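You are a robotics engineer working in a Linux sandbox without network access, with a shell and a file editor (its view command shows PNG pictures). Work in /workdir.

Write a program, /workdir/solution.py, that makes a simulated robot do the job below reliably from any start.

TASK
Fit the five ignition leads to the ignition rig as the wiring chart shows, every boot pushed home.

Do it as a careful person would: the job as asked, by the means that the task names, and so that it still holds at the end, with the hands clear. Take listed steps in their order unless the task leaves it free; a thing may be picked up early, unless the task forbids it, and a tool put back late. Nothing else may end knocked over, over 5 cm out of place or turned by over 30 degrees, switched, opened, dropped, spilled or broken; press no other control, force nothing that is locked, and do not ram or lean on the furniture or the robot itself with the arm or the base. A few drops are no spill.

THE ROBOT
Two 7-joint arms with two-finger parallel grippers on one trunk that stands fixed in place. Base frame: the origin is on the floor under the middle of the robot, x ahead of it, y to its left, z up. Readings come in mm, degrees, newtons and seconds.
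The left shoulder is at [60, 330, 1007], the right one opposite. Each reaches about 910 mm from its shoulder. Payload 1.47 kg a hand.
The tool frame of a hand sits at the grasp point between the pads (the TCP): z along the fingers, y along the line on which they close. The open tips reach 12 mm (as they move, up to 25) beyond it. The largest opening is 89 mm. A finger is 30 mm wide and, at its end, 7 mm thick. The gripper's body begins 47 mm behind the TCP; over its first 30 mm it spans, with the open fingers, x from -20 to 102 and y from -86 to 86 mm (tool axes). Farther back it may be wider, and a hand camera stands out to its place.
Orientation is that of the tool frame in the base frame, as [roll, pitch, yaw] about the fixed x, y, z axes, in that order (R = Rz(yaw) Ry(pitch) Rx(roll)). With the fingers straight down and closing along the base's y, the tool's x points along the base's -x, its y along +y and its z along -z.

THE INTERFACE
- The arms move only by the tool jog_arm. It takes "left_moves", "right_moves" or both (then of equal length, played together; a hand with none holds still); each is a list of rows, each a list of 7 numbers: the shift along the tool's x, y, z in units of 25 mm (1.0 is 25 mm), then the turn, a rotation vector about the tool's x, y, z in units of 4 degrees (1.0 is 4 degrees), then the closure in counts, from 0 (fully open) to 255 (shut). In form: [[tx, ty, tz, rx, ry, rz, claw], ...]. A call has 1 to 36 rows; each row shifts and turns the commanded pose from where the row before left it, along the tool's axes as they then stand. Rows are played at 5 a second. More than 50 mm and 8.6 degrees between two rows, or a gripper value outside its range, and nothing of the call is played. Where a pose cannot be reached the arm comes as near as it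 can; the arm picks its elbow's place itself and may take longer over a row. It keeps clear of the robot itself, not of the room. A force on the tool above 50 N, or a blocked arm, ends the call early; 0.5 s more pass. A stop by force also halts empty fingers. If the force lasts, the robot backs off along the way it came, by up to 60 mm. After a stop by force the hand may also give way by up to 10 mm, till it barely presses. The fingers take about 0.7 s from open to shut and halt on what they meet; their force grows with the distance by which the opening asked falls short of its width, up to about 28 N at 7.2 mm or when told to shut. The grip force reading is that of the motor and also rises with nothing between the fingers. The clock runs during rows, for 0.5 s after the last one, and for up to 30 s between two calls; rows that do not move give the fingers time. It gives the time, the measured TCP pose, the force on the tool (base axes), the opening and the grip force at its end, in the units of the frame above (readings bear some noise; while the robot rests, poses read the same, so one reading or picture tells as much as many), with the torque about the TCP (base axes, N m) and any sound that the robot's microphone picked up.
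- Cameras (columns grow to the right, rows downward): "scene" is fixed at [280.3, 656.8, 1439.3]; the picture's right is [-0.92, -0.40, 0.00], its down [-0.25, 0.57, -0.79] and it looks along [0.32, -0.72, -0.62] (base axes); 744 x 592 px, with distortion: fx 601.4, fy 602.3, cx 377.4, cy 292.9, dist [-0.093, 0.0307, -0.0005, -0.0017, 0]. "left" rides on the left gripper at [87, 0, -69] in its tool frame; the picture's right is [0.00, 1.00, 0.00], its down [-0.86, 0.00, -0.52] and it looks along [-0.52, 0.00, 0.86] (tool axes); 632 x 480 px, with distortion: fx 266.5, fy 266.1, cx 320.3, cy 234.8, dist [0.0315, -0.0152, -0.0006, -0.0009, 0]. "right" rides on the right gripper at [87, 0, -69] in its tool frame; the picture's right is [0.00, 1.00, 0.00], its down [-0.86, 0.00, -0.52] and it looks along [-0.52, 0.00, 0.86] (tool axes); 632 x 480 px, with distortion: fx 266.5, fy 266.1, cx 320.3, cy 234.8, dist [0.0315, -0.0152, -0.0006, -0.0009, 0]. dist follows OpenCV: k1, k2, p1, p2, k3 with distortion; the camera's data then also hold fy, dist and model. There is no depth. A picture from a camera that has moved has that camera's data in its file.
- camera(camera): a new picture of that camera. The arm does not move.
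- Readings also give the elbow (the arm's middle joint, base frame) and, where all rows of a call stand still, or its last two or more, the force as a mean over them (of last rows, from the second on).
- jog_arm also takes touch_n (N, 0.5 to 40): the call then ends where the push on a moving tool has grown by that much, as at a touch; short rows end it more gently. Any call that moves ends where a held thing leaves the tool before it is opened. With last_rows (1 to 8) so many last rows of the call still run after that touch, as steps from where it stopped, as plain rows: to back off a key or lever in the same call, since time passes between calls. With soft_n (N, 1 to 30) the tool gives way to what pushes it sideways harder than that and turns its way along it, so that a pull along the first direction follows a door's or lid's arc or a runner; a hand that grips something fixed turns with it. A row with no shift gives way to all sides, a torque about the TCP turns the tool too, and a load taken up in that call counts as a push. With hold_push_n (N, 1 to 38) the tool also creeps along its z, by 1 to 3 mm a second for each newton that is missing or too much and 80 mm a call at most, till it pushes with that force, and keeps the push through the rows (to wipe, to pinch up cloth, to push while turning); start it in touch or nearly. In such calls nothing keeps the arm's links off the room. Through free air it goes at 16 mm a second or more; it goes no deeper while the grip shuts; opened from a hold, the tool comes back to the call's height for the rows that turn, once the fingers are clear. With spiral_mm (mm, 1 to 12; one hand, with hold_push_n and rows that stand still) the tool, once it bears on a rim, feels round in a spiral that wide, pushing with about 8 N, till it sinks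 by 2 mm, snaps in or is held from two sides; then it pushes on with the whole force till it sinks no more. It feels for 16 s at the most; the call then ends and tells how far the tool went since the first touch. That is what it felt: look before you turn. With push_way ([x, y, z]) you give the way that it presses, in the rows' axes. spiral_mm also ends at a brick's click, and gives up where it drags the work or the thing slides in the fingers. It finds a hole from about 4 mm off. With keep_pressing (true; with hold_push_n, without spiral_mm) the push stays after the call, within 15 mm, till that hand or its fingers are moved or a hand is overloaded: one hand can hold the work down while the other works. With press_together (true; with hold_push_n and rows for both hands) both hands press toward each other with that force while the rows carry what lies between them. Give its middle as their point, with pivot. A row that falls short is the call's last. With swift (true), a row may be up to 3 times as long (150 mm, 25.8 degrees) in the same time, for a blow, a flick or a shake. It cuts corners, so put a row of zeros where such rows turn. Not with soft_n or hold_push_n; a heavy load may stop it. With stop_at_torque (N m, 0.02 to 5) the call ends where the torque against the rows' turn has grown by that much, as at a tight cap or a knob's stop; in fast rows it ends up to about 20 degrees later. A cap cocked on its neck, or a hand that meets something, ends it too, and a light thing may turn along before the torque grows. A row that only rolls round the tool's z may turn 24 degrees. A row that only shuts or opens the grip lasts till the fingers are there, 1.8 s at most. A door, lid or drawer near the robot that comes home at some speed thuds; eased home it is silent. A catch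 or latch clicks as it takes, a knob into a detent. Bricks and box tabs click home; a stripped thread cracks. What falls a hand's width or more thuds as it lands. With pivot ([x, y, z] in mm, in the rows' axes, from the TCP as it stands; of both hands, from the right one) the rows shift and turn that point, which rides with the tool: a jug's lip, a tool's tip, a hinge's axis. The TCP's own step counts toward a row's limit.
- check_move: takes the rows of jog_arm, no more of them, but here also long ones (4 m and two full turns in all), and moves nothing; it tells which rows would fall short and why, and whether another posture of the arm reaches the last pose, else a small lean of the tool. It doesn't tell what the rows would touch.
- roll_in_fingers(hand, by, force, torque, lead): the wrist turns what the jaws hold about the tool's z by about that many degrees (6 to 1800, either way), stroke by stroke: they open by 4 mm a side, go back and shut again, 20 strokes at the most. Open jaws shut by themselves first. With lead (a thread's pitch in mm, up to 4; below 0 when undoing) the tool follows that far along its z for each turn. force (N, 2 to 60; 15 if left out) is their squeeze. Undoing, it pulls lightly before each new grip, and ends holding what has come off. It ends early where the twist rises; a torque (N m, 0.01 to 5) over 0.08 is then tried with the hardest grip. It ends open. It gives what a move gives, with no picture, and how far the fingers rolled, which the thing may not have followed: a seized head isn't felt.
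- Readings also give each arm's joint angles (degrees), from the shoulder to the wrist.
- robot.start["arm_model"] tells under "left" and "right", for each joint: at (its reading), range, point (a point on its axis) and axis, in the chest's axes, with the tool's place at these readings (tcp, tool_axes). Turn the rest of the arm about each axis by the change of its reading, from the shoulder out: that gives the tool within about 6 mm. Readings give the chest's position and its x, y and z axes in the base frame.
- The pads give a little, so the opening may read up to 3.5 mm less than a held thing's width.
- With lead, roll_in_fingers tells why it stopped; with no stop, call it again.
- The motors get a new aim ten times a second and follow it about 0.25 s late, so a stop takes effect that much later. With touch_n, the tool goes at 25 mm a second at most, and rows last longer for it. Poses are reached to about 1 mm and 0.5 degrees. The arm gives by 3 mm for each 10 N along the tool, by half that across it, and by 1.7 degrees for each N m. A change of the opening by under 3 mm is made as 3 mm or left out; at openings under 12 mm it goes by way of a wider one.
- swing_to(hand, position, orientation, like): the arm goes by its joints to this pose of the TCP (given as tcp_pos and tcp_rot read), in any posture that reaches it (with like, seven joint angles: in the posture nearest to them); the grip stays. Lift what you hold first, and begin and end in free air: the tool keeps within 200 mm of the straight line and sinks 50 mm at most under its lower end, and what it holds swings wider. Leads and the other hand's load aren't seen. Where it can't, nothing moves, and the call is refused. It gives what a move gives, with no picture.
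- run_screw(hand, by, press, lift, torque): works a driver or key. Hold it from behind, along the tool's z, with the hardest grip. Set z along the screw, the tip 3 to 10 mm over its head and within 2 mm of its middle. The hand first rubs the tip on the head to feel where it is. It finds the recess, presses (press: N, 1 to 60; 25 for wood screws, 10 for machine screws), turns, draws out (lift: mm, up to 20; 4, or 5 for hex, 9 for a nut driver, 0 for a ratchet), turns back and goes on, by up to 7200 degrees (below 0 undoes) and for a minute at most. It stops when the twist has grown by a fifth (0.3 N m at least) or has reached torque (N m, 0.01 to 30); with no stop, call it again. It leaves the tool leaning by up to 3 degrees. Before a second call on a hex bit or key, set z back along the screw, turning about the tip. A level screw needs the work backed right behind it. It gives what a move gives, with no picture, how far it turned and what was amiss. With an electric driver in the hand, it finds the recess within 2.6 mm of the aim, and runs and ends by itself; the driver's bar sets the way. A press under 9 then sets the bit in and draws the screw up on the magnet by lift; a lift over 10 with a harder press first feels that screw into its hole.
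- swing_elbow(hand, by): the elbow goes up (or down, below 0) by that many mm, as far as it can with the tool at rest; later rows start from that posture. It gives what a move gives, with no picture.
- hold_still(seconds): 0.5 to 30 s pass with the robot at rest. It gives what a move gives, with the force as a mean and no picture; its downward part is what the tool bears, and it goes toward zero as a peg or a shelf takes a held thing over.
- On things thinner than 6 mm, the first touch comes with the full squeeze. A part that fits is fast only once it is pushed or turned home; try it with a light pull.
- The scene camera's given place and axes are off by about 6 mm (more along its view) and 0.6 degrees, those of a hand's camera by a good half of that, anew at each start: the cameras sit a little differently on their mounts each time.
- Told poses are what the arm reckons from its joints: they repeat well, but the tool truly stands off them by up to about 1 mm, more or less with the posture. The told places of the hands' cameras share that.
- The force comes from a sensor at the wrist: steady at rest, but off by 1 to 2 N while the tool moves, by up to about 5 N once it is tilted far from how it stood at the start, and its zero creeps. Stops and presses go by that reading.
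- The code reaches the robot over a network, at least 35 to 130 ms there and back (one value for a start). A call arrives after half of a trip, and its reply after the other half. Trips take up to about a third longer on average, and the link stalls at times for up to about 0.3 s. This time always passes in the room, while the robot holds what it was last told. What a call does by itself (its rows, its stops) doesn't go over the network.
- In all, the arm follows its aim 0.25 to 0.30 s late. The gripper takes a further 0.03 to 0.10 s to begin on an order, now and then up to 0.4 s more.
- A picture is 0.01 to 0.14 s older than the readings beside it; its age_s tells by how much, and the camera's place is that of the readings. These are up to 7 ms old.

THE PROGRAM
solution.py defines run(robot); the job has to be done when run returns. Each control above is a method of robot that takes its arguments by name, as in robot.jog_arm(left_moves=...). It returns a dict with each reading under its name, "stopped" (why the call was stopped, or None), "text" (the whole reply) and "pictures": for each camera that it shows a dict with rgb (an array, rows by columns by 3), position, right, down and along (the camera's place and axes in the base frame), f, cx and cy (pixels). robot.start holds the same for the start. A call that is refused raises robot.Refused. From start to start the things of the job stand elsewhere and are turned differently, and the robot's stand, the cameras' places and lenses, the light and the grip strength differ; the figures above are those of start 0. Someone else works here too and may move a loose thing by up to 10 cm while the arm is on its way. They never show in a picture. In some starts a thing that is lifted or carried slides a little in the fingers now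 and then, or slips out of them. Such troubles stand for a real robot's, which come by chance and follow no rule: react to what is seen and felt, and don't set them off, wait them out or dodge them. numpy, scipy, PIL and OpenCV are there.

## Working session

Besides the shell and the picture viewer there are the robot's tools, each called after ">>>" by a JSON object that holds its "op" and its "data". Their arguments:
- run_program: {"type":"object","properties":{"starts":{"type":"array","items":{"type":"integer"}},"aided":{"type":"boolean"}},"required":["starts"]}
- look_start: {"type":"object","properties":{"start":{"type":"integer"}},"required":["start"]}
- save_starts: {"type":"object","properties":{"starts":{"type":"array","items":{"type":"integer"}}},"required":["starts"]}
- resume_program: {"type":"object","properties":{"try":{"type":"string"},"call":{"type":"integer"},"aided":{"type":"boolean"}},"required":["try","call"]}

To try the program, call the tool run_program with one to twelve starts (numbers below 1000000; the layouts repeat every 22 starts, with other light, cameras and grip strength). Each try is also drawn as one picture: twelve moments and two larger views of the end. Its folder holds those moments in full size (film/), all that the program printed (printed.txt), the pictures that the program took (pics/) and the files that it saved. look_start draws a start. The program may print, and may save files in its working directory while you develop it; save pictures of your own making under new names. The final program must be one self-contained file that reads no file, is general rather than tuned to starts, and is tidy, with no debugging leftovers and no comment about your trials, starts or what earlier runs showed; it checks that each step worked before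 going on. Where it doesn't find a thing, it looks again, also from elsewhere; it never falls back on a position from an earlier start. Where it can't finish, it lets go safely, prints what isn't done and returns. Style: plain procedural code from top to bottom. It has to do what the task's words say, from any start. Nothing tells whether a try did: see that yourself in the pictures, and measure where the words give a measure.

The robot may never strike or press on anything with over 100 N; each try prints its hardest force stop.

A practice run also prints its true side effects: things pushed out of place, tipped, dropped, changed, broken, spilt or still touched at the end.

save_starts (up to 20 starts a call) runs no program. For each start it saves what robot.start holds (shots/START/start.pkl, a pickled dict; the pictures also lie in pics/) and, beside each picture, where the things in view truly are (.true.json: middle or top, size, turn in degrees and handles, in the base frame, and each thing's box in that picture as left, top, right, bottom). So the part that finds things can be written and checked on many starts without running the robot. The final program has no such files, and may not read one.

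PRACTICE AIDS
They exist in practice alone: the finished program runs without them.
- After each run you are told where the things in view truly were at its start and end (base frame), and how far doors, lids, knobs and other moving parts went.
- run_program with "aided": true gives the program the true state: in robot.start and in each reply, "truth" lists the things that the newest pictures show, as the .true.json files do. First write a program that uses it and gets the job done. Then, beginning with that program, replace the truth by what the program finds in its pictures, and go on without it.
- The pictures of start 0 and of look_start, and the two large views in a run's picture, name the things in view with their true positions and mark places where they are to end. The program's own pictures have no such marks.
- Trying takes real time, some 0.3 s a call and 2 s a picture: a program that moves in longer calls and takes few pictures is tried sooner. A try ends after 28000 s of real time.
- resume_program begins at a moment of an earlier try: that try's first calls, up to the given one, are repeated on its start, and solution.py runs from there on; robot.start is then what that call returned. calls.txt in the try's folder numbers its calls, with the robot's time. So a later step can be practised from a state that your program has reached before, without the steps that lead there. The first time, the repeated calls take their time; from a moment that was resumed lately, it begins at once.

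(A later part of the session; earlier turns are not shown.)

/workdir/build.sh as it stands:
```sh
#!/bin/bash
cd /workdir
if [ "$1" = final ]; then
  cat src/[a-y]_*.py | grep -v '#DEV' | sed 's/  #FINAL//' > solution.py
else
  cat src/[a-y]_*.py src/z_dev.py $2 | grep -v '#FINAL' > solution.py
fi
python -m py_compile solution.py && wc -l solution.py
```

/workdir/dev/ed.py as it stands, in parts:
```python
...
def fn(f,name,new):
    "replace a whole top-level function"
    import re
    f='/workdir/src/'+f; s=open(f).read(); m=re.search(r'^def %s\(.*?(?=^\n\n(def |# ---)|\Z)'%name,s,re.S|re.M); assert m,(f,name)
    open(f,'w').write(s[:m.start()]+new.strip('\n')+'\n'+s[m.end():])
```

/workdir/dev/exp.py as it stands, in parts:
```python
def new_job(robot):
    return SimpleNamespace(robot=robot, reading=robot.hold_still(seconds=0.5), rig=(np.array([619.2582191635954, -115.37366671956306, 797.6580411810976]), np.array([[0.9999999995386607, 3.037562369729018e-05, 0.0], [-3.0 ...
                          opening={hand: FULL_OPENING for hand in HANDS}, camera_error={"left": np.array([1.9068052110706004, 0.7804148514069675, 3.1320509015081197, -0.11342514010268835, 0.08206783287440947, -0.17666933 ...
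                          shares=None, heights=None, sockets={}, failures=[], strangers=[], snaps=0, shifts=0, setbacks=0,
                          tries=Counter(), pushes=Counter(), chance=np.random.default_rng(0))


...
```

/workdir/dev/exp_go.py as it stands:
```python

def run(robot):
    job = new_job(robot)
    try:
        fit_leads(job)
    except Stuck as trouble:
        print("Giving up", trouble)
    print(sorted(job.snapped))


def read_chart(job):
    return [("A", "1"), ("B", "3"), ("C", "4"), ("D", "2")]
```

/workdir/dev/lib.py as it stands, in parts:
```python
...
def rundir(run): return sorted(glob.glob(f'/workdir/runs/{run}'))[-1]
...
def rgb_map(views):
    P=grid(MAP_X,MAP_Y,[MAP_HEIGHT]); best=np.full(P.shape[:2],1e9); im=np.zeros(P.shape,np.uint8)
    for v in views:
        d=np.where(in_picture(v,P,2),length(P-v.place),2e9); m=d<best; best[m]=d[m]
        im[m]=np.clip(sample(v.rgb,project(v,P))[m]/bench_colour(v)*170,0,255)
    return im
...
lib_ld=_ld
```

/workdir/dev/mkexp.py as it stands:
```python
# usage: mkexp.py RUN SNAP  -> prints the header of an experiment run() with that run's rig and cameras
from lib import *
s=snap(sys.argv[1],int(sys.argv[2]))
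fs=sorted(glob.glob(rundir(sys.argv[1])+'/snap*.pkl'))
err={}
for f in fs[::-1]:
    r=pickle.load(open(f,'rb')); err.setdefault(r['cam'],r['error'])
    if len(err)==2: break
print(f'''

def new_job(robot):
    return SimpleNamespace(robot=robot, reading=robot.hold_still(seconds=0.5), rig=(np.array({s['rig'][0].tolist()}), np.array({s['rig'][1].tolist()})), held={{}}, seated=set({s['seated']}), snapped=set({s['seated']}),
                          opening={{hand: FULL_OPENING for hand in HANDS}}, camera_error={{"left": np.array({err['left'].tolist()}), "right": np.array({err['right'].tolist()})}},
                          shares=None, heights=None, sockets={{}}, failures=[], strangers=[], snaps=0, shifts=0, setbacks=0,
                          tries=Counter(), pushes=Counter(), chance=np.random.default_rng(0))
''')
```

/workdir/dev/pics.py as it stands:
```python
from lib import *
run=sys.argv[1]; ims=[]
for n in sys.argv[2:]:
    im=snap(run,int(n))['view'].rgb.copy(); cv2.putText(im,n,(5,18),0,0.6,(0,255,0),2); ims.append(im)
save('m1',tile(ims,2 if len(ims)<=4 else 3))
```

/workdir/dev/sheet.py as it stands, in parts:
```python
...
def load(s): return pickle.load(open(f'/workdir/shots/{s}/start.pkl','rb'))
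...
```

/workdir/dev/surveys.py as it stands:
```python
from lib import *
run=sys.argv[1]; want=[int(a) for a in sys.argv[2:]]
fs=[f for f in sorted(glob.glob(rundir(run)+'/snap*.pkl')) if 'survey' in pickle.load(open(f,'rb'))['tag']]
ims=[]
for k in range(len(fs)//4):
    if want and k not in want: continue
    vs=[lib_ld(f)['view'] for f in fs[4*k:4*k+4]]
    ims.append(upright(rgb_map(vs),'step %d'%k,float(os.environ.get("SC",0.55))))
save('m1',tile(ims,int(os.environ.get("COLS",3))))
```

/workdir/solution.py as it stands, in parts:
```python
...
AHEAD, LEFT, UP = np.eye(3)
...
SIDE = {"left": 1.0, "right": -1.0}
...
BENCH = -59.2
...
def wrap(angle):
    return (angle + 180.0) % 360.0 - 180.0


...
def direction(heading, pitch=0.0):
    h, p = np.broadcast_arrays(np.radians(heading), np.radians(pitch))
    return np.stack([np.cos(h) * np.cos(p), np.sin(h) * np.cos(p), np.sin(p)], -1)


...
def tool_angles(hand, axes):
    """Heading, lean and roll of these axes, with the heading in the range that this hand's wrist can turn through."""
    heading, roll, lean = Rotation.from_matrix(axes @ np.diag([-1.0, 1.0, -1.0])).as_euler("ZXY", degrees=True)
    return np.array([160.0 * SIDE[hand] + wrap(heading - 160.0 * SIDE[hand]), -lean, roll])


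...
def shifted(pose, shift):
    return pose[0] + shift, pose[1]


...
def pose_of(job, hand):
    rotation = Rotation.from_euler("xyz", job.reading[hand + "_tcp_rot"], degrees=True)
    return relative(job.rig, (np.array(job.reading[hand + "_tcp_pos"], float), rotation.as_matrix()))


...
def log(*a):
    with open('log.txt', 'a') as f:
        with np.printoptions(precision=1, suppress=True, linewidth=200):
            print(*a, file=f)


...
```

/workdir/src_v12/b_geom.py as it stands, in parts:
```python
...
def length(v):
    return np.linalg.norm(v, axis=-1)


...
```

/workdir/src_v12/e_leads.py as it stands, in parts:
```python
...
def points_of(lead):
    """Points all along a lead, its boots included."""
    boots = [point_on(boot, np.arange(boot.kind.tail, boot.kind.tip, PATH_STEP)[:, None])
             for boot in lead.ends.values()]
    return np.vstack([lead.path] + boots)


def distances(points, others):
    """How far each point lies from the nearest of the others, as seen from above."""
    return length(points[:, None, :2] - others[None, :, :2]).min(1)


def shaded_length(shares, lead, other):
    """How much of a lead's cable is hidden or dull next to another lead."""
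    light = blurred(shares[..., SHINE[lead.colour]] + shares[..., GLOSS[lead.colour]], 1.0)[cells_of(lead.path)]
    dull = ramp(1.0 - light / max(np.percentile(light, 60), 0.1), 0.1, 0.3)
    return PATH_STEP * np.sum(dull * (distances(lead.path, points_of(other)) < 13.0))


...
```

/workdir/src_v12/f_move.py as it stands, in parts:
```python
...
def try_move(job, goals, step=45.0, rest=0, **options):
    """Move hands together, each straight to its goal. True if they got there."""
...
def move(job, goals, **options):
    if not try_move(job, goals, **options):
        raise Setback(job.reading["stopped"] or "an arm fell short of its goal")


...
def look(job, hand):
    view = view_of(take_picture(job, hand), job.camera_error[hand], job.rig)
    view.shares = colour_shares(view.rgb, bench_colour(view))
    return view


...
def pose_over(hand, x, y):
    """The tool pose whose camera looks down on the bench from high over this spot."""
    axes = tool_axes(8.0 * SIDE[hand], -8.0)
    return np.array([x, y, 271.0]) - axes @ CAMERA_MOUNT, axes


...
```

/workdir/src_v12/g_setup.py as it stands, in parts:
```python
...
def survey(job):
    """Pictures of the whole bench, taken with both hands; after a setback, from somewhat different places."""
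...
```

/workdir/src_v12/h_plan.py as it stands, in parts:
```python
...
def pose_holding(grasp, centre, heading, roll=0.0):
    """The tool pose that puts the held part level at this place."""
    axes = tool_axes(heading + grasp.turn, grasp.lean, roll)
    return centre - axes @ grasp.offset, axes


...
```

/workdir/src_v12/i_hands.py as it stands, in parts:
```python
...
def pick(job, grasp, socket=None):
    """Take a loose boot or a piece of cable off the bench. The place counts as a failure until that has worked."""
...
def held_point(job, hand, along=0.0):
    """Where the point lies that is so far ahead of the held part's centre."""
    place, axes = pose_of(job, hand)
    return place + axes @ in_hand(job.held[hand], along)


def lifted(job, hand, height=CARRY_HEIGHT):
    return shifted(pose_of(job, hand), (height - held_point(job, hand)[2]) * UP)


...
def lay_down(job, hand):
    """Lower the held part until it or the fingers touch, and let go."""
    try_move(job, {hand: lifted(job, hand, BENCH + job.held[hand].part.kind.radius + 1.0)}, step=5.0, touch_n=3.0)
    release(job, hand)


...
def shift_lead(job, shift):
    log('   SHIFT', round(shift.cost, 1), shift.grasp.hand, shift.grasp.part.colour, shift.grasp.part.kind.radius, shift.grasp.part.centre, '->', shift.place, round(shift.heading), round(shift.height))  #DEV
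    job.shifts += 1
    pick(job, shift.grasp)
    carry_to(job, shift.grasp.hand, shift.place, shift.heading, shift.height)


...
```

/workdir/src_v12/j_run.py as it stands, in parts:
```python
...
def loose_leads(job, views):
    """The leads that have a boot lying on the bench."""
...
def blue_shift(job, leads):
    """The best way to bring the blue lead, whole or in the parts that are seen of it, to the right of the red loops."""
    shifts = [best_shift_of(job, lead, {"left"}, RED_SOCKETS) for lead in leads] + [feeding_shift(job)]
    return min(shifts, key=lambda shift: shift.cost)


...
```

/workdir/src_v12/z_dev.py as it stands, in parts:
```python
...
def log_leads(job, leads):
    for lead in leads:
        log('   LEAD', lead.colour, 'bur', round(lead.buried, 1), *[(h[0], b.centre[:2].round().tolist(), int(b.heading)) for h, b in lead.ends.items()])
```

```bash
cd /workdir && sed 's/J \[[^]]*\]//' runs/061_start500044/log.txt | cut -c1-200 | sed -n '8,90p'; cd dev; SC=0.8 COLS=1 python surveys.py 061_start500044
```

```text
  #8 pic 3 right ['survey', 'run']
  #9 791.9 survey R [-125.  -241.3  190.3] [-8.  -7.9  0. ] F [0.5 0.  0. ] w 88.4   ['stops so far: 1, the hardest at 50 N']
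  #10 pic 4 right ['survey', 'run']
   LEAD red bur 1.0 ('l', [-130.0, 368.0], 72) ('r', [-126.0, -160.0], -84)
   LEAD blue bur 0.0 ('l', [-146.0, 16.0], 102) ('r', [-154.0, -316.0], -96)
  #11 799.4 aim_at_boot R [ -86.4 -301.3   83.4] [-95.9  -7.6 -25.7] F [-0.1  0.2  0.6] w 88.4   ['stops so far: 1, the hardest at 50 N']
  #12 pic 5 right ['aim_at_boot', 'pick']
  #13 802.3 hover R [-153.  -305.4   27.1] [-96.1  -0.1   0. ] F [ 0.4 -0.2  0.2] w 88.4   ['stops so far: 1, the hardest at 50 N']
  #14 pic 6 right ['hover', 'aim_at_boot']
   GRASP right 8.0 along -10.0 turn 0.0 lean 0.0 roll 0.0 depth 6.5
  #15 804.9 close_on R [-152.1 -304.3   -4.7] [-98.8  -0.1  -0.3] F [ 0.3 -0.4  0.6] w 23.8   ['stops so far: 1, the hardest at 50 N']
  #16 807.9 close_on R [-151.8 -302.4  -32.3] [-99.3  -0.    0.4] F [ 0.5 -0.1  0.4] w 23.8   ['stops so far: 1, the hardest at 50 N']
  #17 809.2 set_opening R [-151.8 -302.3  -32.3] [-99.3  -0.    0.4] F [ 0.4 -0.3  0.5] w 15.5   ['stops so far: 1, the hardest at 50 N']
  #18 812.4 run R [-152.  -303.    18.5] [-99.3  -0.    0.4] F [ 0.1 -0.2  0. ] w 15.5   ['stops so far: 1, the hardest at 50 N']
  #19 813.5 run R [-152.4 -306.6   18.4] [-99.3  -0.    0.4] F [-0.1  0.3 -0.1] w 15.5   ['stops so far: 1, the hardest at 50 N']
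  #20 814.5 run R [-151.8 -310.9   18.3] [-99.3  -0.    0.4] F [ 0.2  0.2 -0.1] w 15.5   ['stops so far: 1, the hardest at 50 N']
  #21 815.6 run R [-152.2 -314.3   18.2] [-99.3  -0.    0.4] F [ 0.7  0.5 -0.2] w 15.5   ['stops so far: 1, the hardest at 50 N']
  #22 816.6 run R [-152.3 -317.9   17.6] [-99.3  -0.    0.4] F [ 0.5  0.8 -0.4] w 15.5   ['stops so far: 1, the hardest at 50 N']
  #23 817.7 run R [-151.8 -322.5   17.7] [-99.3  -0.    0.4] F [ 0.6  1.2 -0.4] w 15.5   ['stops so far: 1, the hardest at 50 N']
  #24 818.7 run R [-152.2 -326.    18.5] [-99.3  -0.    0.4] F [ 0.4  1.  -0.3] w 15.5   ['stops so far: 1, the hardest at 50 N']
  #25 819.8 run R [-151.9 -330.4   17.9] [-99.3  -0.    0.4] F [ 0.3  1.3 -0.3] w 15.2   ['stops so far: 1, the hardest at 50 N']
  #26 820.8 run R [-152.  -333.7   17.9] [-99.3  -0.    0.4] F [ 0.7  1.3 -0.5] w 15.2   ['stops so far: 1, the hardest at 50 N']
  #27 821.9 run R [-151.9 -337.6   17.6] [-99.3  -0.    0.4] F [ 0.5  1.4 -0.3] w 15.2   ['stops so far: 1, the hardest at 50 N']
  #28 822.9 run R [-151.6 -342.2   18.4] [-99.2  -0.    0.4] F [ 0.5  2.2 -0.6] w 15.2   ['stops so far: 1, the hardest at 50 N']
  #29 824.0 run R [-152.  -345.6   18.1] [-99.3  -0.1   0.3] F [ 0.3  2.8 -0.7] w 15.2   ['stops so far: 1, the hardest at 50 N']
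  #30 825.0 run R [-152.2 -348.8   18.3] [-99.2  -0.1   0.3] F [ 0.6  3.  -0.4] w 15.2   ['stops so far: 1, the hardest at 50 N']
  #31 826.1 run R [-152.2 -352.7   17.7] [-99.1  -0.1   0.3] F [-0.2  4.  -0.3] w 15.2   ['stops so far: 1, the hardest at 50 N']
  #32 827.1 run R [-152.6 -355.8   18.2] [-99.1  -0.2   0.3] F [-0.1  4.2 -0.7] w 15.2   ['stops so far: 1, the hardest at 50 N']
  #33 828.2 run R [-152.4 -359.1   17.6] [-99.1  -0.2   0.2] F [ 0.3  5.  -0.5] w 15.2   ['stops so far: 1, the hardest at 50 N']
  #34 829.3 run R [-152.5 -363.5   17.2] [-99.1  -0.2   0.2] F [ 0.6  5.8 -0.8] w 15.2   ['stops so far: 1, the hardest at 50 N']
  #35 830.3 run R [-152.8 -366.2   17.1] [-99.   -0.3   0.2] F [ 0.2  6.6 -0.6] w 15.2   ['stops so far: 1, the hardest at 50 N']
  #36 831.6 run R [-152.  -370.1   17.8] [-98.9  -0.3   0.2] F [ 0.1  7.9 -0.3] w 15.2   ['stops so far: 1, the hardest at 50 N']
  #37 832.6 run R [-152.5 -373.    17.8] [-98.9  -0.3   0.2] F [ 0.4  8.2 -0.8] w 15.2   ['stops so far: 1, the hardest at 50 N']
  #38 833.7 run R [-152.6 -377.2   18. ] [-98.9  -0.3   0.2] F [-0.   8.7 -0.9] w 15.2   ['stops so far: 1, the hardest at 50 N']
  #39 834.7 run R [-152.6 -380.5   17.4] [-98.8  -0.4   0.2] F [ 0.2 10.1 -0.6] w 15.2   ['stops so far: 1, the hardest at 50 N']
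  #40 835.8 run R [-152.6 -383.7   17. ] [-98.8  -0.5   0.1] F [ 0.3 11.5 -0.5] w 15.2   ['stops so far: 1, the hardest at 50 N']
  #41 836.8 run R [-152.2 -386.9   16.7] [-98.7  -0.5   0.1] F [ 0.5 12.2 -0.6] w 15.2   ['stops so far: 1, the hardest at 50 N']
  #42 837.9 run R [-152.3 -389.9   16.8] [-98.6  -0.6   0. ] F [ 0.5 14.2 -0.8] w 15.2   ['stops so far: 1, the hardest at 50 N']
  #43 839.0 run R [-152.6 -393.    16.7] [-98.5  -0.7   0. ] F [ 1.2 15.7 -0.9] w 15.2   ['stops so far: 1, the hardest at 50 N']
  #44 pic 7 left ['run', '_run_code']
  #45 841.0 run R [-151.8 -362.    18.2] [-99.3  -0.    0.4] F [ 0.5  1.1 -0.2] w 15.2   ['stops so far: 1, the hardest at 50 N']
   LAYOUT right blue 0.0 [-153.6 -373.3    0.3] [-175.  -115.   -59.2]
  #46 841.8 withdraw L [-124.1  441.3  190.1] [ 7.9 -7.9 -0.1] F [-0.3 -0.1  0.9] w 88.8   ['stops so far: 1, the hardest at 50 N']
  #47 845.2 lay_out L [-124.8  500.2  190.8] [ 7.9 -7.9 -0.2] F [-0.2 -0.3  0.6] w 88.8   ['stops so far: 1, the hardest at 50 N']
  #48 848.1 lay_out R [-152.4 -361.6   63. ] [-99.2  -0.    0.3] F [ 0.2  2.6 -1.1] w 15.2   ['stops so far: 1, the hardest at 50 N']
  #49 850.4 lay_out R [-161.1 -378.    72.8] [-97.1  -0.5   0.2] F [ 0.7  7.6 -1.3] w 15.2  row 9 (right hand): the force on the tool changed by as much as was asked; the  ['stops so far: 1, the harde
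  #50 858.3 lay_out R [-163.7 -305.5  226.8] [-92.3   0.3  27.2] F [ 0.3  3.1 -3.3] w 15.2   ['stops so far: 1, the hardest at 50 N']
  #51 862.4 lay_out R [-165.5 -271.9  297.3] [-89.3   1.2  39.4] F [ 1.3  4.2 -5.7] w 15.2   ['stops so far: 1, the hardest at 50 N']
  #52 867.2 lay_out R [-166.1 -180.5  295.3] [-90.5  -0.7  40.6] F [ 0.  -0.9 -1.2] w 15.2   ['stops so far: 1, the hardest at 50 N']
  #53 875.0 lay_out R [-157.8 -304.6  194.7] [-90.    0.2  10. ] F [ 0.8  0.6 -1. ] w 15.2   ['stops so far: 1, the hardest at 50 N']
  #54 881.8 lay_out R [-156.7 -376.6   79.9] [-89.6  -0.6   1.3] F [ 0.1  6.3 -1.4] w 15.2  row 31 (right hand): the force on the tool changed by as much as was asked; the ['stops so far: 1, the harde
  #55 883.7 carry_to R [-156.4 -376.8   63.6] [-89.7  -0.6   1.3] F [ 0.8  5.4 -0.6] w 15.2   ['stops so far: 1, the hardest at 50 N']
  #56 885.7 carry_to R [-163.7 -386.5   62.2] [-89.7  -0.9   0.6] F [ 1.5  9.7 -0.9] w 15.2  row 7 (right hand): the force on the tool changed by as much as was asked; the  ['stops so far: 1, the hard
  #57 890.6 lay_down R [-160.5 -388.2  -30.5] [-89.8  -0.9   0.8] F [1.1 8.8 0.7] w 14.9   ['stops so far: 1, the hardest at 50 N']
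  #58 892.3 set_opening R [-160.5 -388.4  -31. ] [-89.6  -0.8   1. ] F [ 0.4 -0.3  0.2] w 19.5   ['stops so far: 1, the hardest at 50 N']
  #59 893.9 withdraw L [-124.4  440.5  190.8] [ 7.9 -7.9 -0.1] F [-0.3 -0.2  0.7] w 88.8   ['stops so far: 1, the hardest at 50 N']
  #60 896.5 swing L [-124.1  440.8  190.6] [ 8.  -8.  -0.1] F [-1.  -0.1  0.3] w 88.8   ['stops so far: 1, the hardest at 50 N']
  #61 897.9 withdraw R [-161.5 -392.9   -2.8] [-90.1  -0.1   0.8] F [0.9 0.1 0.1] w 19.5   ['stops so far: 1, the hardest at 50 N']
  #62 899.5 withdraw R [-161.7 -393.8   60. ] [-90.1  -0.1   0.8] F [ 0.2 -0.2  0. ] w 19.5   ['stops so far: 1, the hardest at 50 N']
  #63 903.0 withdraw R [-124.3 -240.3  190.1] [-8.1 -7.8 -0.3] F [0.1 0.  0.3] w 88.8   ['stops so far: 1, the hardest at 50 N']
  #64 905.2 survey L [-125.2  220.9  189.9] [ 7.9 -8.   0. ] F [-0.8 -0.1  1. ] w 88.8   ['stops so far: 1, the hardest at 50 N']
  #65 pic 8 left ['survey', 'run']
  #66 907.7 survey L [-124.7  441.   190.9] [ 8. -8.  0.] F [-0.2 -0.4  0.7] w 88.8   ['stops so far: 1, the hardest at 50 N']
  #67 pic 9 left ['survey', 'run']
  #68 910.1 survey R [-123.4  -20.2  189.9] [-8.2 -7.8 -0.2] F [ 0.2 -0.2  0.3] w 88.8   ['stops so far: 1, the hardest at 50 N']
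  #69 pic 10 right ['survey', 'run']
  #70 912.5 survey R [-124.3 -241.2  189.6] [-8.3 -7.8 -0.2] F [0.4 0.  0.1] w 88.8   ['stops so far: 1, the hardest at 50 N']
  #71 pic 11 right ['survey', 'run']
```

View /workdir/v/m1.png

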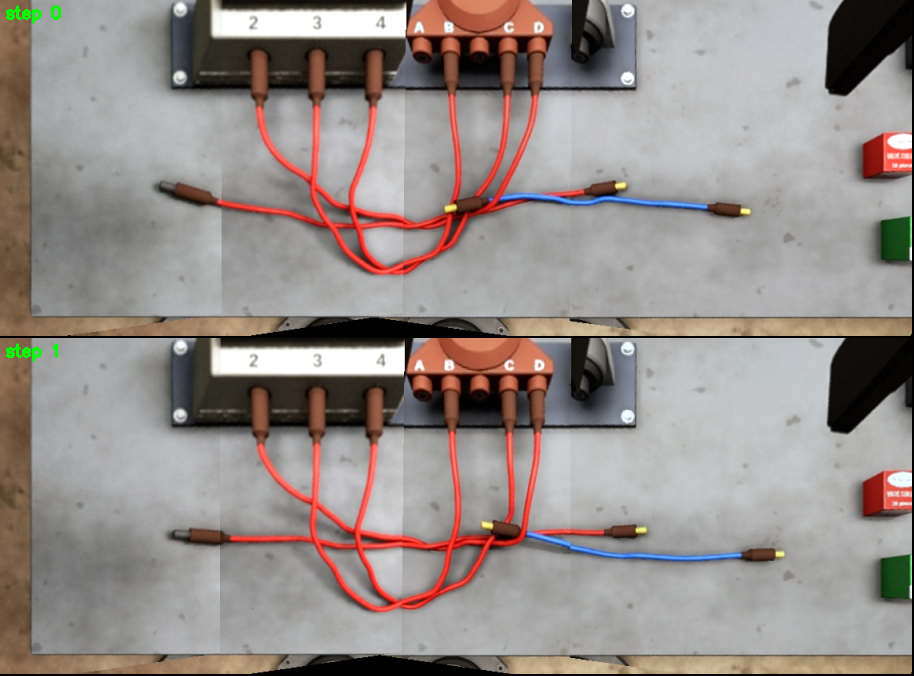

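```bash
cd /workdir && ./build.sh final >/dev/null; nproc; cd dev; cat t42.py; for r in ../runs/059_* ../runs/060_*; do b=$(basename $r); [ -f $r/snap020.pkl ] || echo $b; done | xargs -P $(nproc) -n 1 python frompics.py > /dev/null 2>&1; ls ../runs | cut -c1-3 | uniq -c | tr '\n' ';'
```

```text
2
# planner choices offline on given survey steps
from lib import *
def mkjob(ss,seated=None):
    return SimpleNamespace(rig=ss[0]['rig'],seated=set(ss[0]['seated']) if seated is None else seated,failures=[],shifts=0,setbacks=0,held={},sockets={},chance=np.random.default_rng(0))
run=sys.argv[1]
fs=[f for f in sorted(glob.glob(rundir(run)+'/snap*.pkl')) if 'survey' in pickle.load(open(f,'rb'))['tag']]
order=[('4','C'),('3','B'),('2','D'),('1','A')]
ims=[]
for k in map(int,sys.argv[2:]):
    ss=[lib_ld(f) for f in fs[4*k:4*k+4]]
    job=mkjob(ss); vs=[s['view'] for s in ss]
    leads=loose_leads(job,vs)
    print('step',k,sorted(job.seated),[(l.colour,list(l.ends),has_strayed(job,l)) for l in leads])
    for l in leads:
        if has_strayed(job,l):
            s=job.seated; job.seated=set(); job.heights=height_map(job,job.shares,[b for q in leads for b in q.ends.values()])
            print('  holds',[(g.part.centre[:2].round().tolist(),g.behind) for g in holds_on(job,l,*l.ends)]); job.seated=s
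    nxt=[o for o in order if o[0] not in job.seated]
    if nxt:
        for c in red_choices(job,dict(zip(HANDS,nxt[0])),leads):
            print('   CHOICE', round(c[0], 1), c[1].__name__, *([c[3]['left'].part.centre[:2]] if c[1] is fit_red else [c[2].part.centre[:2]] if c[1] is hoist else [round(c[2].cost, 1)] + ([c[2].grasp.part.centre[:2], c[2].place[:2]] if c[2].cost < np.inf else [])))
    ims.append(upright(draw_leads(rgb_map(vs),leads),'step %d'%k,0.8))
save('m1',tile(ims,1))
      1 003;      1 004;      1 005;      1 006;      1 007;      3 008;      2 009;     10 010;     10 011;      1 012;      2 013;      6 014;      1 015;     12 016;      2 017;      4 018;      2 019;      6 020;      1 021;      1 022;      1 023;      3 024;      3 025;      1 026;      1 027;      6 028;      1 029;      1 030;      6 031;      6 032;      6 033;     12 034;     12 035;      1 036;      1 037;      1 038;      1 039;      1 040;     12 041;     12 042;      1 053;      1 054;     12 055;     11 056;      1 057;      1 058;     11 059;     11 060;      1 061;
```

```bash
cd /workdir/dev && mkdir -p cache && cat > mkcache.py <<'E'
# cache the leads found at each survey of a run
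from lib import *
cv2.setNumThreads(1)
for run in sys.argv[1:]:
    out='cache/%s.pkl'%run
    if os.path.exists(out): continue
    fs=[f for f in sorted(glob.glob(rundir(run)+'/snap*.pkl')) if 'survey' in pickle.load(open(f,'rb'))['tag']]
    steps=[]
    for k in range(min(len(fs)//4,18)):
        ss=[lib_ld(f) for f in fs[4*k:4*k+4]]
        job=SimpleNamespace(rig=ss[0]['rig'],seated=set(ss[0]['seated']),failures=[],shifts=0,setbacks=0,held={},sockets={})
        if 'middle' in job.seated: break
        vs=[s['view'] for s in ss]
        leads=loose_leads(job,vs)
        job.shares=(job.shares*255).round().astype(np.uint8); job.heights=job.heights.astype(np.uint8)
        steps.append(dict(job=job,leads=leads,im=cv2.imencode('.jpg',rgb_map(vs))[1]))
    import gzip
    with gzip.open(out,'wb',compresslevel=1) as f: pickle.dump(steps,f)
E
df -h /workdir | tail -1; time (ls ../runs | grep -E "^(03[1-5]|041|042|055|056|059|060)_" | OMP_NUM_THREADS=1 timeout 570 xargs -P 2 -n 4 python mkcache.py); ls cache | wc -l
```

```text
/dev/vda        252G   16G   67G  19% /
44
real	9m30.011s
user	16m13.858s
sys	0m3.366s
```

```bash
cd /workdir/dev && (ls -r ../runs | grep -E "^(03[1-5]|041|042|055|056|059|060)_" | OMP_NUM_THREADS=1 nohup xargs -P 2 -n 4 python mkcache.py > cache.log 2>&1 &) ; cat > t90.py <<'E'
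from lib import *
import gzip
def load(f):
    steps=pickle.load(gzip.open(f))
    for s in steps:
        s['job'].shares=s['job'].shares.astype(np.float32)/255; s['job'].heights=s['job'].heights.astype(float); s['job'].chance=np.random.default_rng(0)
    return steps
def img(s): return cv2.imdecode(s['im'],1)
if __name__=='__main__':
    ims=[];nfit=0
    for f in sorted(glob.glob('cache/*.pkl')):
        try: steps=load(f)
        except Exception as e: print(f,e); continue
        for k,(a,b) in enumerate(zip(steps,steps[1:])):
            if len(b['job'].seated)!=len(a['job'].seated)+2: continue
            nfit+=1
            after=[x.centre for l in b['leads'] for x in l.ends.values()]
            reds=[l for l in a['leads'] if l.colour=='red' and len(l.ends)==2]
            blues=[l for l in a['leads'] if l.colour=='blue']
            if not reds or not blues: continue
            red=max(reds,key=lambda l:sum(min([min(length(x.centre-p),30) for p in after]+[30]) for x in l.ends.values()))
            blue=blues[0]
            P=points_of(blue); d=distances(P,points_of(red))
            if d.min()>6: continue
            over=shaded_length(a['job'].shares,red,blue)-shaded_length(a['job'].shares,blue,red)
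            b2=[l for l in b['leads'] if l.colour=='blue']
            fmt=lambda l:{h[0]:x.centre[:2].round().astype(int).tolist() for h,x in l.ends.items()}
            print(f[6:-4],k,''.join(sorted(b['job'].seated-a['job'].seated)),'cross',P[d.argmin(),:2].round(),'over',round(over),fmt(blue),'->',[fmt(l) for l in b2],'steps',len(steps))
    print(nfit)
E
python t90.py
```

```text
031_start116 7 1A cross [-121. -153.] over 33 {'l': [-108, -116], 'r': [-206, -438]} -> [{'l': [-144, -76], 'r': [-214, -406]}] steps 9
031_start119 0 4C cross [-78.  23.] over -43 {'l': [-42, 224], 'r': [-126, -98]} -> [{'l': [-156, 244], 'r': [-144, -72]}] steps 7
031_start137 2 3B cross [-58. -40.] over -29 {'l': [-16, 104], 'r': [-86, -220]} -> [{'l': [-16, 104], 'r': [-86, -220]}] steps 8
032_start123 0 4C cross [-44.  87.] over -11 {'l': [-100, 178], 'r': [-6, -128]} -> [{'l': [-126, 172], 'r': [-12, -138]}] steps 6
032_start123 1 3B cross [-85. 109.] over -22 {'l': [-126, 172], 'r': [-12, -138]} -> [{'l': [-204, 158], 'r': [-24, -124]}] steps 6
032_start142 2 3B cross [-127. -150.] over 17 {'l': [-118, -120], 'r': [-222, -446]} -> [{'l': [-136, -90], 'r': [-226, -416]}] steps 6
032_start142 4 1A cross [-148. -156.] over 25 {'l': [-136, -90], 'r': [-226, -416]} -> [{'l': [-174, -64], 'r': [-238, -400]}] steps 6
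033_start131 0 4C cross [-98. -41.] over -36 {'l': [-12, 136], 'r': [-154, -168]} -> [{'l': [-12, 136], 'r': [-154, -166]}] steps 7
034_start159 7 2D cross [-171.  -80.] over -34 {'r': [-146, -172]} -> [{'l': [-240, 134], 'r': [-152, -186]}] steps 14
035_start145 0 4C cross [-43.  86.] over -21 {'l': [-102, 180], 'r': [-6, -130]} -> [{'l': [-206, 148], 'r': [-18, -124]}] steps 17
035_start145 3 2D cross [-120.   23.] over 8 {'l': [-206, 154], 'r': [-16, -122]} -> [{'l': [-202, 162], 'r': [-14, -112]}] steps 17
035_start145 4 1A cross [-207.  169.] over 28 {'l': [-202, 162], 'r': [-14, -112]} -> [{'r': [-22, -106]}] steps 17
100
```

```bash
cd /workdir/dev && python mkexp.py 060_start500044 92 > exp.py && cat >> exp.py <<'E'

def run(robot):
    job = new_job(robot)
    leads = loose_leads(job, survey(job)); log_leads(job, leads)
    blue = [l for l in leads if l.colour == "blue"]
    shift = blue_shift(job, blue)
    pick(job, shift.grasp)
    hand = "right"
    grasp = job.held[hand]
    move(job, {hand: lifted(job, hand, 0.0)}, step=5.0)
    move(job, {"left": pose_over("left", -200.0, 150.0)})
    for place, heading in (([-60, -290, 0], -75), ([30, -270, 0], -55), ([70, -300, 0], -50), ([80, -360, 0], -55), ([0, -450, 0], -80)):
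        try_move(job, {hand: pose_holding(grasp, np.array(place, float), heading)}, step=5.0, touch_n=8.0)
        look(job, "left")
    lay_down(job, hand)
    survey(job)
E
cd .. && ./build.sh dev dev/exp.py
```

```text
1703 solution.py
```

>>> {"op": "resume_program", "data": {"try": "060_start500044", "call": 421}}

```text
start 500044: the program ran to its end; ended at 863 s after 44 calls; force stops 0; side effects: none; picture: runs/062_start500044/film.png
truly, at the start (base frame, mm): plug lead middle [488.0, -86.0, 744.0]; long boot middle [554.0, 181.0, 750.0], turned 175.0 degrees; short boot middle [430.0, -343.0, 750.0], turned -177.0 degrees; plug lead middle [407.0, 33.0, 744.0]; long boot middle [392.0, 307.0, 748.0], turned 3.0 degrees; short boot middle [416.0, -230.0, 747.0], turned 3.0 degrees; plug lead middle [465.0, -1.0, 744.0]; long boot middle [465.0, 273.0, 748.0], turned -1.0 degrees; short boot middle [445.0, -263.0, 754.0], turned 7.0 degrees; plug lead middle [464.0, -15.0, 748.0]; long boot middle [485.0, 257.0, 748.0], turned 171.0 degrees; short boot middle [487.0, -276.0, 747.0], turned -173.0 degrees; coil lead middle [586.0, -110.0, 744.0]; short boot middle [583.0, 58.0, 747.0], turned 1.0 degrees; short boot middle [587.0, -279.0, 747.0], turned 1.0 degrees
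truly, at the end (base frame, mm): plug lead middle [496.0, -24.0, 772.0]; long boot middle [607.0, 150.0, 798.0], turned 93.0 degrees; short boot middle [610.0, -176.0, 798.0], turned -87.0 degrees; plug lead middle [470.0, -59.0, 770.0]; long boot middle [606.0, 30.0, 798.0], turned -89.0 degrees; short boot middle [610.0, -145.0, 797.0], turned 94.0 degrees; plug lead middle [469.0, -2.0, 773.0]; long boot middle [607.0, 90.0, 798.0], turned -90.0 degrees; short boot middle [610.0, -86.0, 798.0], turned 94.0 degrees; plug lead middle [468.0, -16.0, 746.0]; long boot middle [480.0, 256.0, 748.0], turned -11.0 degrees; short boot middle [492.0, -278.0, 749.0], turned -172.0 degrees; coil lead middle [579.0, -402.0, 747.0]; short boot middle [537.0, -239.0, 748.0], turned -163.0 degrees; short boot middle [619.0, -566.0, 748.0], turned 7.0 degrees; box of valve collets middle [530.0, -620.0, 756.0], turned -90.0 degrees
```

```bash
cd /workdir && ./build.sh final >/dev/null; sed 's/J \[[^]]*\]//' runs/062_start500044/log.txt | cut -c1-150 | grep " run "; cd dev; python pics.py 062_start500044 7 8 9 10 11 14; ls cache | wc -l
```

```text
  #18 813.2 run R [-152.3 -303.4   18.1] [-99.   -0.    0.1] F [0.5 0.  0. ] w 15.2   ['stops so far: 1, the hardest at 50 N']
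  #19 815.8 run L [-124.3  160.5  189.7] [ 7.9 -7.9  0.1] F [-0.1 -0.2  1. ] w 88.8   ['stops so far: 1, the hardest at 50 N']
  #20 820.6 run R [ -61.8 -281.    17.6] [-75.1   0.3   0. ] F [ 0.6 -0.5  0.2] w 15.2   ['stops so far: 1, the hardest at 50 N']
  #22 825.5 run R [  24.2 -261.1   17.5] [-55.1  -0.2  -0.3] F [-0.   0.2 -0.3] w 15.2   ['stops so far: 1, the hardest at 50 N']
  #24 828.9 run R [  63.7 -292.8   17. ] [-49.9   0.1   0. ] F [-1.4  0.9 -0.3] w 15.2   ['stops so far: 1, the hardest at 50 N']
  #26 832.7 run R [  74.5 -351.9   17.4] [-55.   -0.1   0. ] F [ 0.5  0.6 -0.1] w 15.2   ['stops so far: 1, the hardest at 50 N']
  #28 838.7 run R [  -2.3 -441.7   17. ] [-80.2  -0.5  -0. ] F [ 1.  -0.7 -0.1] w 15.2   ['stops so far: 1, the hardest at 50 N']
53
```

View /workdir/v/m1.png

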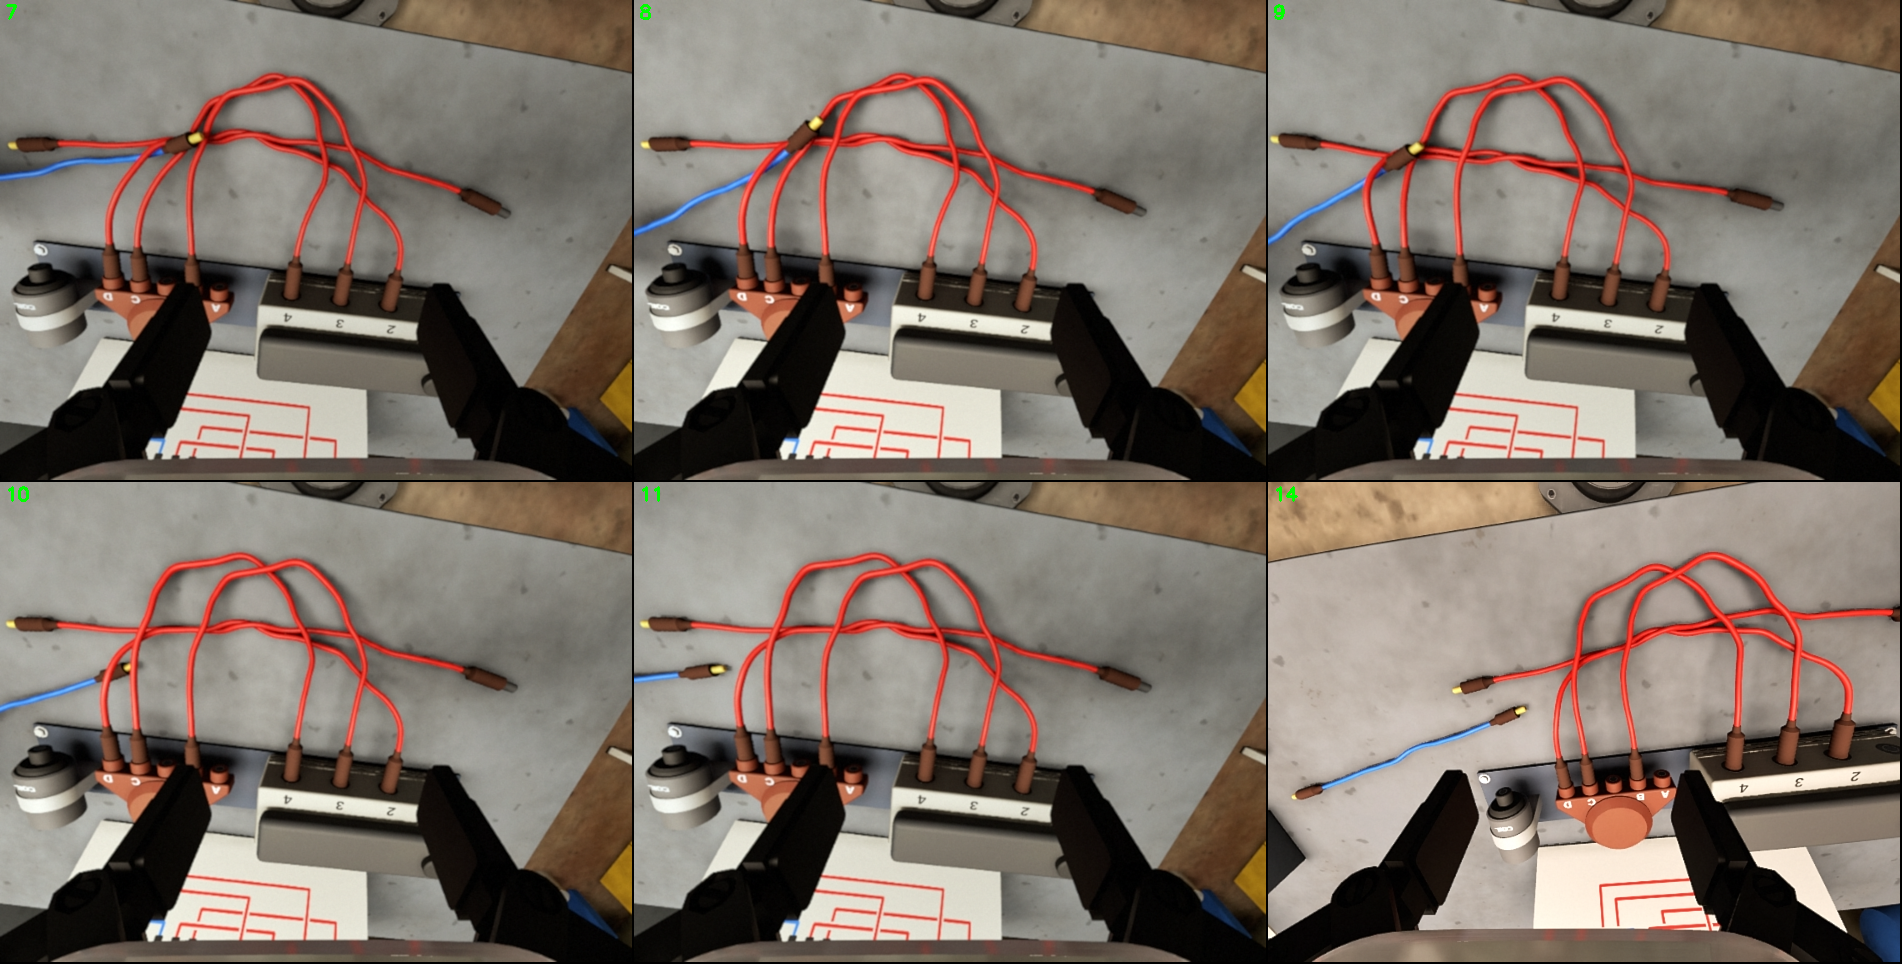

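```bash
cd /workdir/dev && cat > p_tmp.py <<'E'
from ed import *
fn('i_hands.py','carry_to','''def drag_to(job, hand, place, heading, height):
    """Drag the held part at this height to just over a place, turning the short way round. False if it snags."""
    grasp, side, now = job.held[hand], SIDE[hand], tool_angles(hand, pose_of(job, hand)[1])[0]
    heading = side * np.clip(side * (now + wrap(heading + grasp.turn - now)), -15.0, 300.0) - grasp.turn
    low = pose_holding(grasp, np.r_[place[:2], BENCH + 28.0], heading)
    high = shifted(low, (height - BENCH - 28.0) * (UP - 0.35 * direction(heading)))
    try_move(job, {hand: lifted(job, hand, height)}, step=5.0, touch_n=8.0)
    if not try_move(job, {hand: high}, step=5.0, touch_n=8.0):
        return not job.reading["stopped"]
    try_move(job, {hand: low}, step=5.0, touch_n=5.0)
    return True


def carry_to(job, hand, place, heading, height):
    drag_to(job, hand, place, heading, height)
    lay_down(job, hand)


def unhook(job, hand):
    """Swing the held end of the blue lead toward the rig and draw it out there, where the loops lie farthest apart."""
    log('   UNHOOK', held_point(job, hand))  #DEV
    for x, y, heading in ((-60.0, -290.0, -75.0), (30.0, -270.0, -55.0), (70.0, -300.0, -50.0), (80.0, -370.0, -55.0)):
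        pose = pose_holding(job.held[hand], np.array([x, y, 0.0]), heading, 20.0)
        if not try_move(job, {hand: pose}, step=5.0, touch_n=10.0):
            break
''')
fn('i_hands.py','shift_lead','''def shift_lead(job, shift):
    """Drag a lead to a better place. The blue one is unhooked if its far boot is caught between the last loops."""
    log('   SHIFT', round(shift.cost, 1), shift.grasp.hand, shift.grasp.part.colour, shift.grasp.part.kind.radius, shift.grasp.part.centre, '->', shift.place, round(shift.heading), round(shift.height))  #DEV
    hand, way = shift.grasp.hand, (shift.place, shift.heading, shift.height)
    job.shifts += 1
    pick(job, shift.grasp)
    if not drag_to(job, hand, *way) and shift.grasp.part.colour == "blue" and held_point(job, hand)[1] < -280.0:
        unhook(job, hand)
        drag_to(job, hand, *way)
    lay_down(job, hand)
''')
E
python p_tmp.py; python mkexp.py 060_start500044 132 > exp.py; cat exp_go.py >> exp.py; echo "MOST_STEPS = 7" >> exp.py; cd ..; ./build.sh dev dev/exp.py; grep -n "^def drag_to" -B4 -A45 solution.py | head -70
```

```text
1720 solution.py
1127-    try_move(job, {hand: lifted(job, hand, BENCH + job.held[hand].part.kind.radius + 1.0)}, step=5.0, touch_n=3.0)
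1128-    release(job, hand)
1129-
1130-
1131:def drag_to(job, hand, place, heading, height):
1132-    """Drag the held part at this height to just over a place, turning the short way round. False if it snags."""
1133-    grasp, side, now = job.held[hand], SIDE[hand], tool_angles(hand, pose_of(job, hand)[1])[0]
1134-    heading = side * np.clip(side * (now + wrap(heading + grasp.turn - now)), -15.0, 300.0) - grasp.turn
1135-    low = pose_holding(grasp, np.r_[place[:2], BENCH + 28.0], heading)
1136-    high = shifted(low, (height - BENCH - 28.0) * (UP - 0.35 * direction(heading)))
1137-    try_move(job, {hand: lifted(job, hand, height)}, step=5.0, touch_n=8.0)
1138-    if not try_move(job, {hand: high}, step=5.0, touch_n=8.0):
1139-        return not job.reading["stopped"]
1140-    try_move(job, {hand: low}, step=5.0, touch_n=5.0)
1141-    return True
1142-
1143-
1144-def carry_to(job, hand, place, heading, height):
1145-    drag_to(job, hand, place, heading, height)
1146-    lay_down(job, hand)
1147-
1148-
1149-def unhook(job, hand):
1150-    """Swing the held end of the blue lead toward the rig and draw it out there, where the loops lie farthest apart."""
1151-    log('   UNHOOK', held_point(job, hand))  #DEV
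1152-    for x, y, heading in ((-60.0, -290.0, -75.0), (30.0, -270.0, -55.0), (70.0, -300.0, -50.0), (80.0, -370.0, -55.0)):
1153-        pose = pose_holding(job.held[hand], np.array([x, y, 0.0]), heading, 20.0)
1154-        if not try_move(job, {hand: pose}, step=5.0, touch_n=10.0):
1155-            break
1156-
1157-
1158-def shift_lead(job, shift):
1159-    """Drag a lead to a better place. The blue one is unhooked if its far boot is caught between the last loops."""
1160-    log('   SHIFT', round(shift.cost, 1), shift.grasp.hand, shift.grasp.part.colour, shift.grasp.part.kind.radius, shift.grasp.part.centre, '->', shift.place, round(shift.heading), round(shift.height))  #DEV
1161-    hand, way = shift.grasp.hand, (shift.place, shift.heading, shift.height)
1162-    job.shifts += 1
1163-    pick(job, shift.grasp)
1164-    if not drag_to(job, hand, *way) and shift.grasp.part.colour == "blue" and held_point(job, hand)[1] < -280.0:
1165-        unhook(job, hand)
1166-        drag_to(job, hand, *way)
1167-    lay_down(job, hand)
1168-
1169-
1170-def lay_out(job, hand):
1171-    """Lift a lead by the held boot until it hangs free, set its far end down beyond the loops and lay it straight.
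1172-
1173-    Where loops may lie over it, it is first drawn out sideways. A red lead is let go only once its far boot is seen
1174-    in place.
1175-    """
1176-    grasp, other = job.held[hand], OTHER[hand]
```

>>> {"op": "resume_program", "data": {"try": "060_start500044", "call": 615}}

```text
start 500044: the program crashed; ended at 1138 s after 11 calls; force stops 0; side effects: none; picture: runs/063_start500044/film.png
truly, at the start (base frame, mm): plug lead middle [488.0, -86.0, 744.0]; long boot middle [554.0, 181.0, 750.0], turned 175.0 degrees; short boot middle [430.0, -343.0, 750.0], turned -177.0 degrees; plug lead middle [407.0, 33.0, 744.0]; long boot middle [392.0, 307.0, 748.0], turned 3.0 degrees; short boot middle [416.0, -230.0, 747.0], turned 3.0 degrees; plug lead middle [465.0, -1.0, 744.0]; long boot middle [465.0, 273.0, 748.0], turned -1.0 degrees; short boot middle [445.0, -263.0, 754.0], turned 7.0 degrees; plug lead middle [464.0, -15.0, 748.0]; long boot middle [485.0, 257.0, 748.0], turned 171.0 degrees; short boot middle [487.0, -276.0, 747.0], turned -173.0 degrees; coil lead middle [586.0, -110.0, 744.0]; short boot middle [583.0, 58.0, 747.0], turned 1.0 degrees; short boot middle [587.0, -279.0, 747.0], turned 1.0 degrees
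truly, at the end (base frame, mm): plug lead middle [496.0, -5.0, 774.0]; long boot middle [607.0, 150.0, 798.0], turned 93.0 degrees; short boot middle [610.0, -174.0, 798.0], turned -91.0 degrees; plug lead middle [479.0, -20.0, 771.0]; long boot middle [606.0, 30.0, 798.0], turned -90.0 degrees; short boot middle [610.0, -144.0, 798.0], turned 90.0 degrees; plug lead middle [472.0, 22.0, 774.0]; long boot middle [607.0, 90.0, 798.0], turned -91.0 degrees; short boot middle [610.0, -85.0, 797.0], turned 95.0 degrees; plug lead middle [498.0, 38.0, 776.0]; long boot middle [600.0, 210.0, 797.0], turned -93.0 degrees; short boot middle [606.0, -56.0, 798.0], turned -87.0 degrees; coil lead middle [481.0, -234.0, 784.0]; short boot middle [510.0, -73.0, 777.0], turned 29.0 degrees; short boot middle [450.0, -395.0, 749.0], turned 166.0 degrees; box of valve collets middle [530.0, -620.0, 756.0], turned -90.0 degrees
Traceback (most recent call last):
  File "solution.py", line 1712, in run
    fit_leads(job)
    ~~~~~~~~~^^^^^
  File "solution.py", line 1598, in fit_leads
    if not next_step(job, plan):
           ~~~~~~~~~^^^^^^^^^^^
  File "solution.py", line 1561, in next_step
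    take_seated(job, hand, socket, "red" if socket in RED_SOCKETS else "blue", out)
    ~~~~~~~~~~~^^^^^^^^^^^^^^^^^^^^^^^^^^^^^^^^^^^^^^^^^^^^^^^^^^^^^^^^^^^^^^^^^^^^
  File "solution.py", line 1323, in take_seated
    grasp = grasp_on(hand, boot, kind.grip - 1.0, lean, 0.0, job.heights * 0.0)
                                                             ~~~~~~~~~~~~^~~~~
TypeError: unsupported operand type(s) for *: 'NoneType' and 'float'
```

```bash
cd /workdir && cp old/final_candidate_4.py solution.py; sed 's/J \[[^]]*\]//' runs/063_start500044/log.txt | cut -c1-130 | grep -E "STEP|SHIFT|HOIST|UNHOOK|unhook|drag_to|lay_out|SETB|INSERT"; cd dev; SC=0.62 COLS=2 python surveys.py 063_start500044; ls cache | wc -l
```

```text
90
```

View /workdir/v/m1.png

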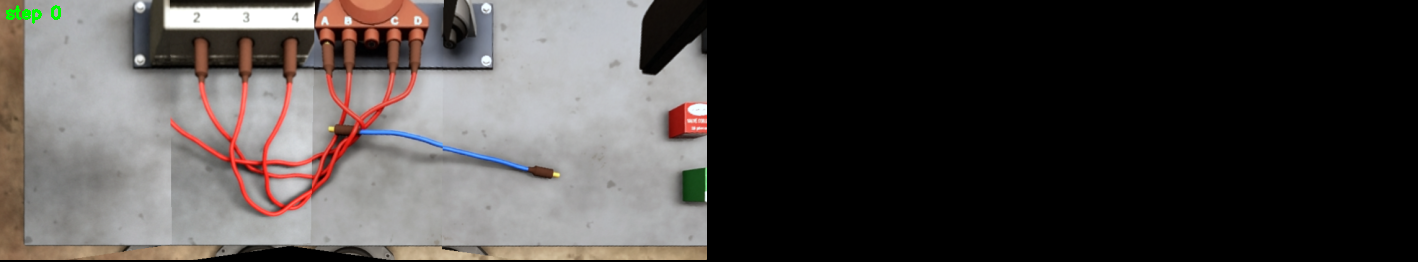

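```bash
cd /workdir/dev && sed -i 's/shares=None, heights=None/shares=None, heights=np.zeros((len(MAP_X), len(MAP_Y)))/' mkexp.py && python mkexp.py 060_start500044 132 > exp.py; cat exp_go.py >> exp.py; echo "MOST_STEPS = 8" >> exp.py; cd ..; ./build.sh dev dev/exp.py
```

```text
1720 solution.py
```

>>> {"op": "resume_program", "data": {"try": "060_start500044", "call": 615}}

```text
start 500044: the program ran to its end; ended at 1587 s after 195 calls; force stops 0; side effects: none; picture: runs/064_start500044/film.png
truly, at the start (base frame, mm): plug lead middle [488.0, -86.0, 744.0]; long boot middle [554.0, 181.0, 750.0], turned 175.0 degrees; short boot middle [430.0, -343.0, 750.0], turned -177.0 degrees; plug lead middle [407.0, 33.0, 744.0]; long boot middle [392.0, 307.0, 748.0], turned 3.0 degrees; short boot middle [416.0, -230.0, 747.0], turned 3.0 degrees; plug lead middle [465.0, -1.0, 744.0]; long boot middle [465.0, 273.0, 748.0], turned -1.0 degrees; short boot middle [445.0, -263.0, 754.0], turned 7.0 degrees; plug lead middle [464.0, -15.0, 748.0]; long boot middle [485.0, 257.0, 748.0], turned 171.0 degrees; short boot middle [487.0, -276.0, 747.0], turned -173.0 degrees; coil lead middle [586.0, -110.0, 744.0]; short boot middle [583.0, 58.0, 747.0], turned 1.0 degrees; short boot middle [587.0, -279.0, 747.0], turned 1.0 degrees
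truly, at the end (base frame, mm): plug lead middle [513.0, -32.0, 778.0]; long boot middle [607.0, 150.0, 798.0], turned 93.0 degrees; short boot middle [610.0, -175.0, 797.0], turned -89.0 degrees; plug lead middle [469.0, -51.0, 770.0]; long boot middle [606.0, 30.0, 798.0], turned -90.0 degrees; short boot middle [610.0, -145.0, 798.0], turned 92.0 degrees; plug lead middle [470.0, -2.0, 772.0]; long boot middle [607.0, 90.0, 798.0], turned -90.0 degrees; short boot middle [610.0, -85.0, 798.0], turned 94.0 degrees; plug lead middle [447.0, 41.0, 769.0]; long boot middle [444.0, 308.0, 749.0], turned 5.0 degrees; short boot middle [510.0, -175.0, 775.0], turned -151.0 degrees; coil lead middle [442.0, -399.0, 747.0]; short boot middle [453.0, -231.0, 747.0], turned 177.0 degrees; wiring chart middle [882.0, -46.0, 873.0], turned -92.0 degrees
Trying again, as the loose end for socket A cannot be taken.
Trying again, as the loose end for socket A cannot be taken.
Trying again, as a boot is no longer where it was seen.
Giving up too many tries have failed
['2', '3', '4', 'B', 'C', 'D']
```

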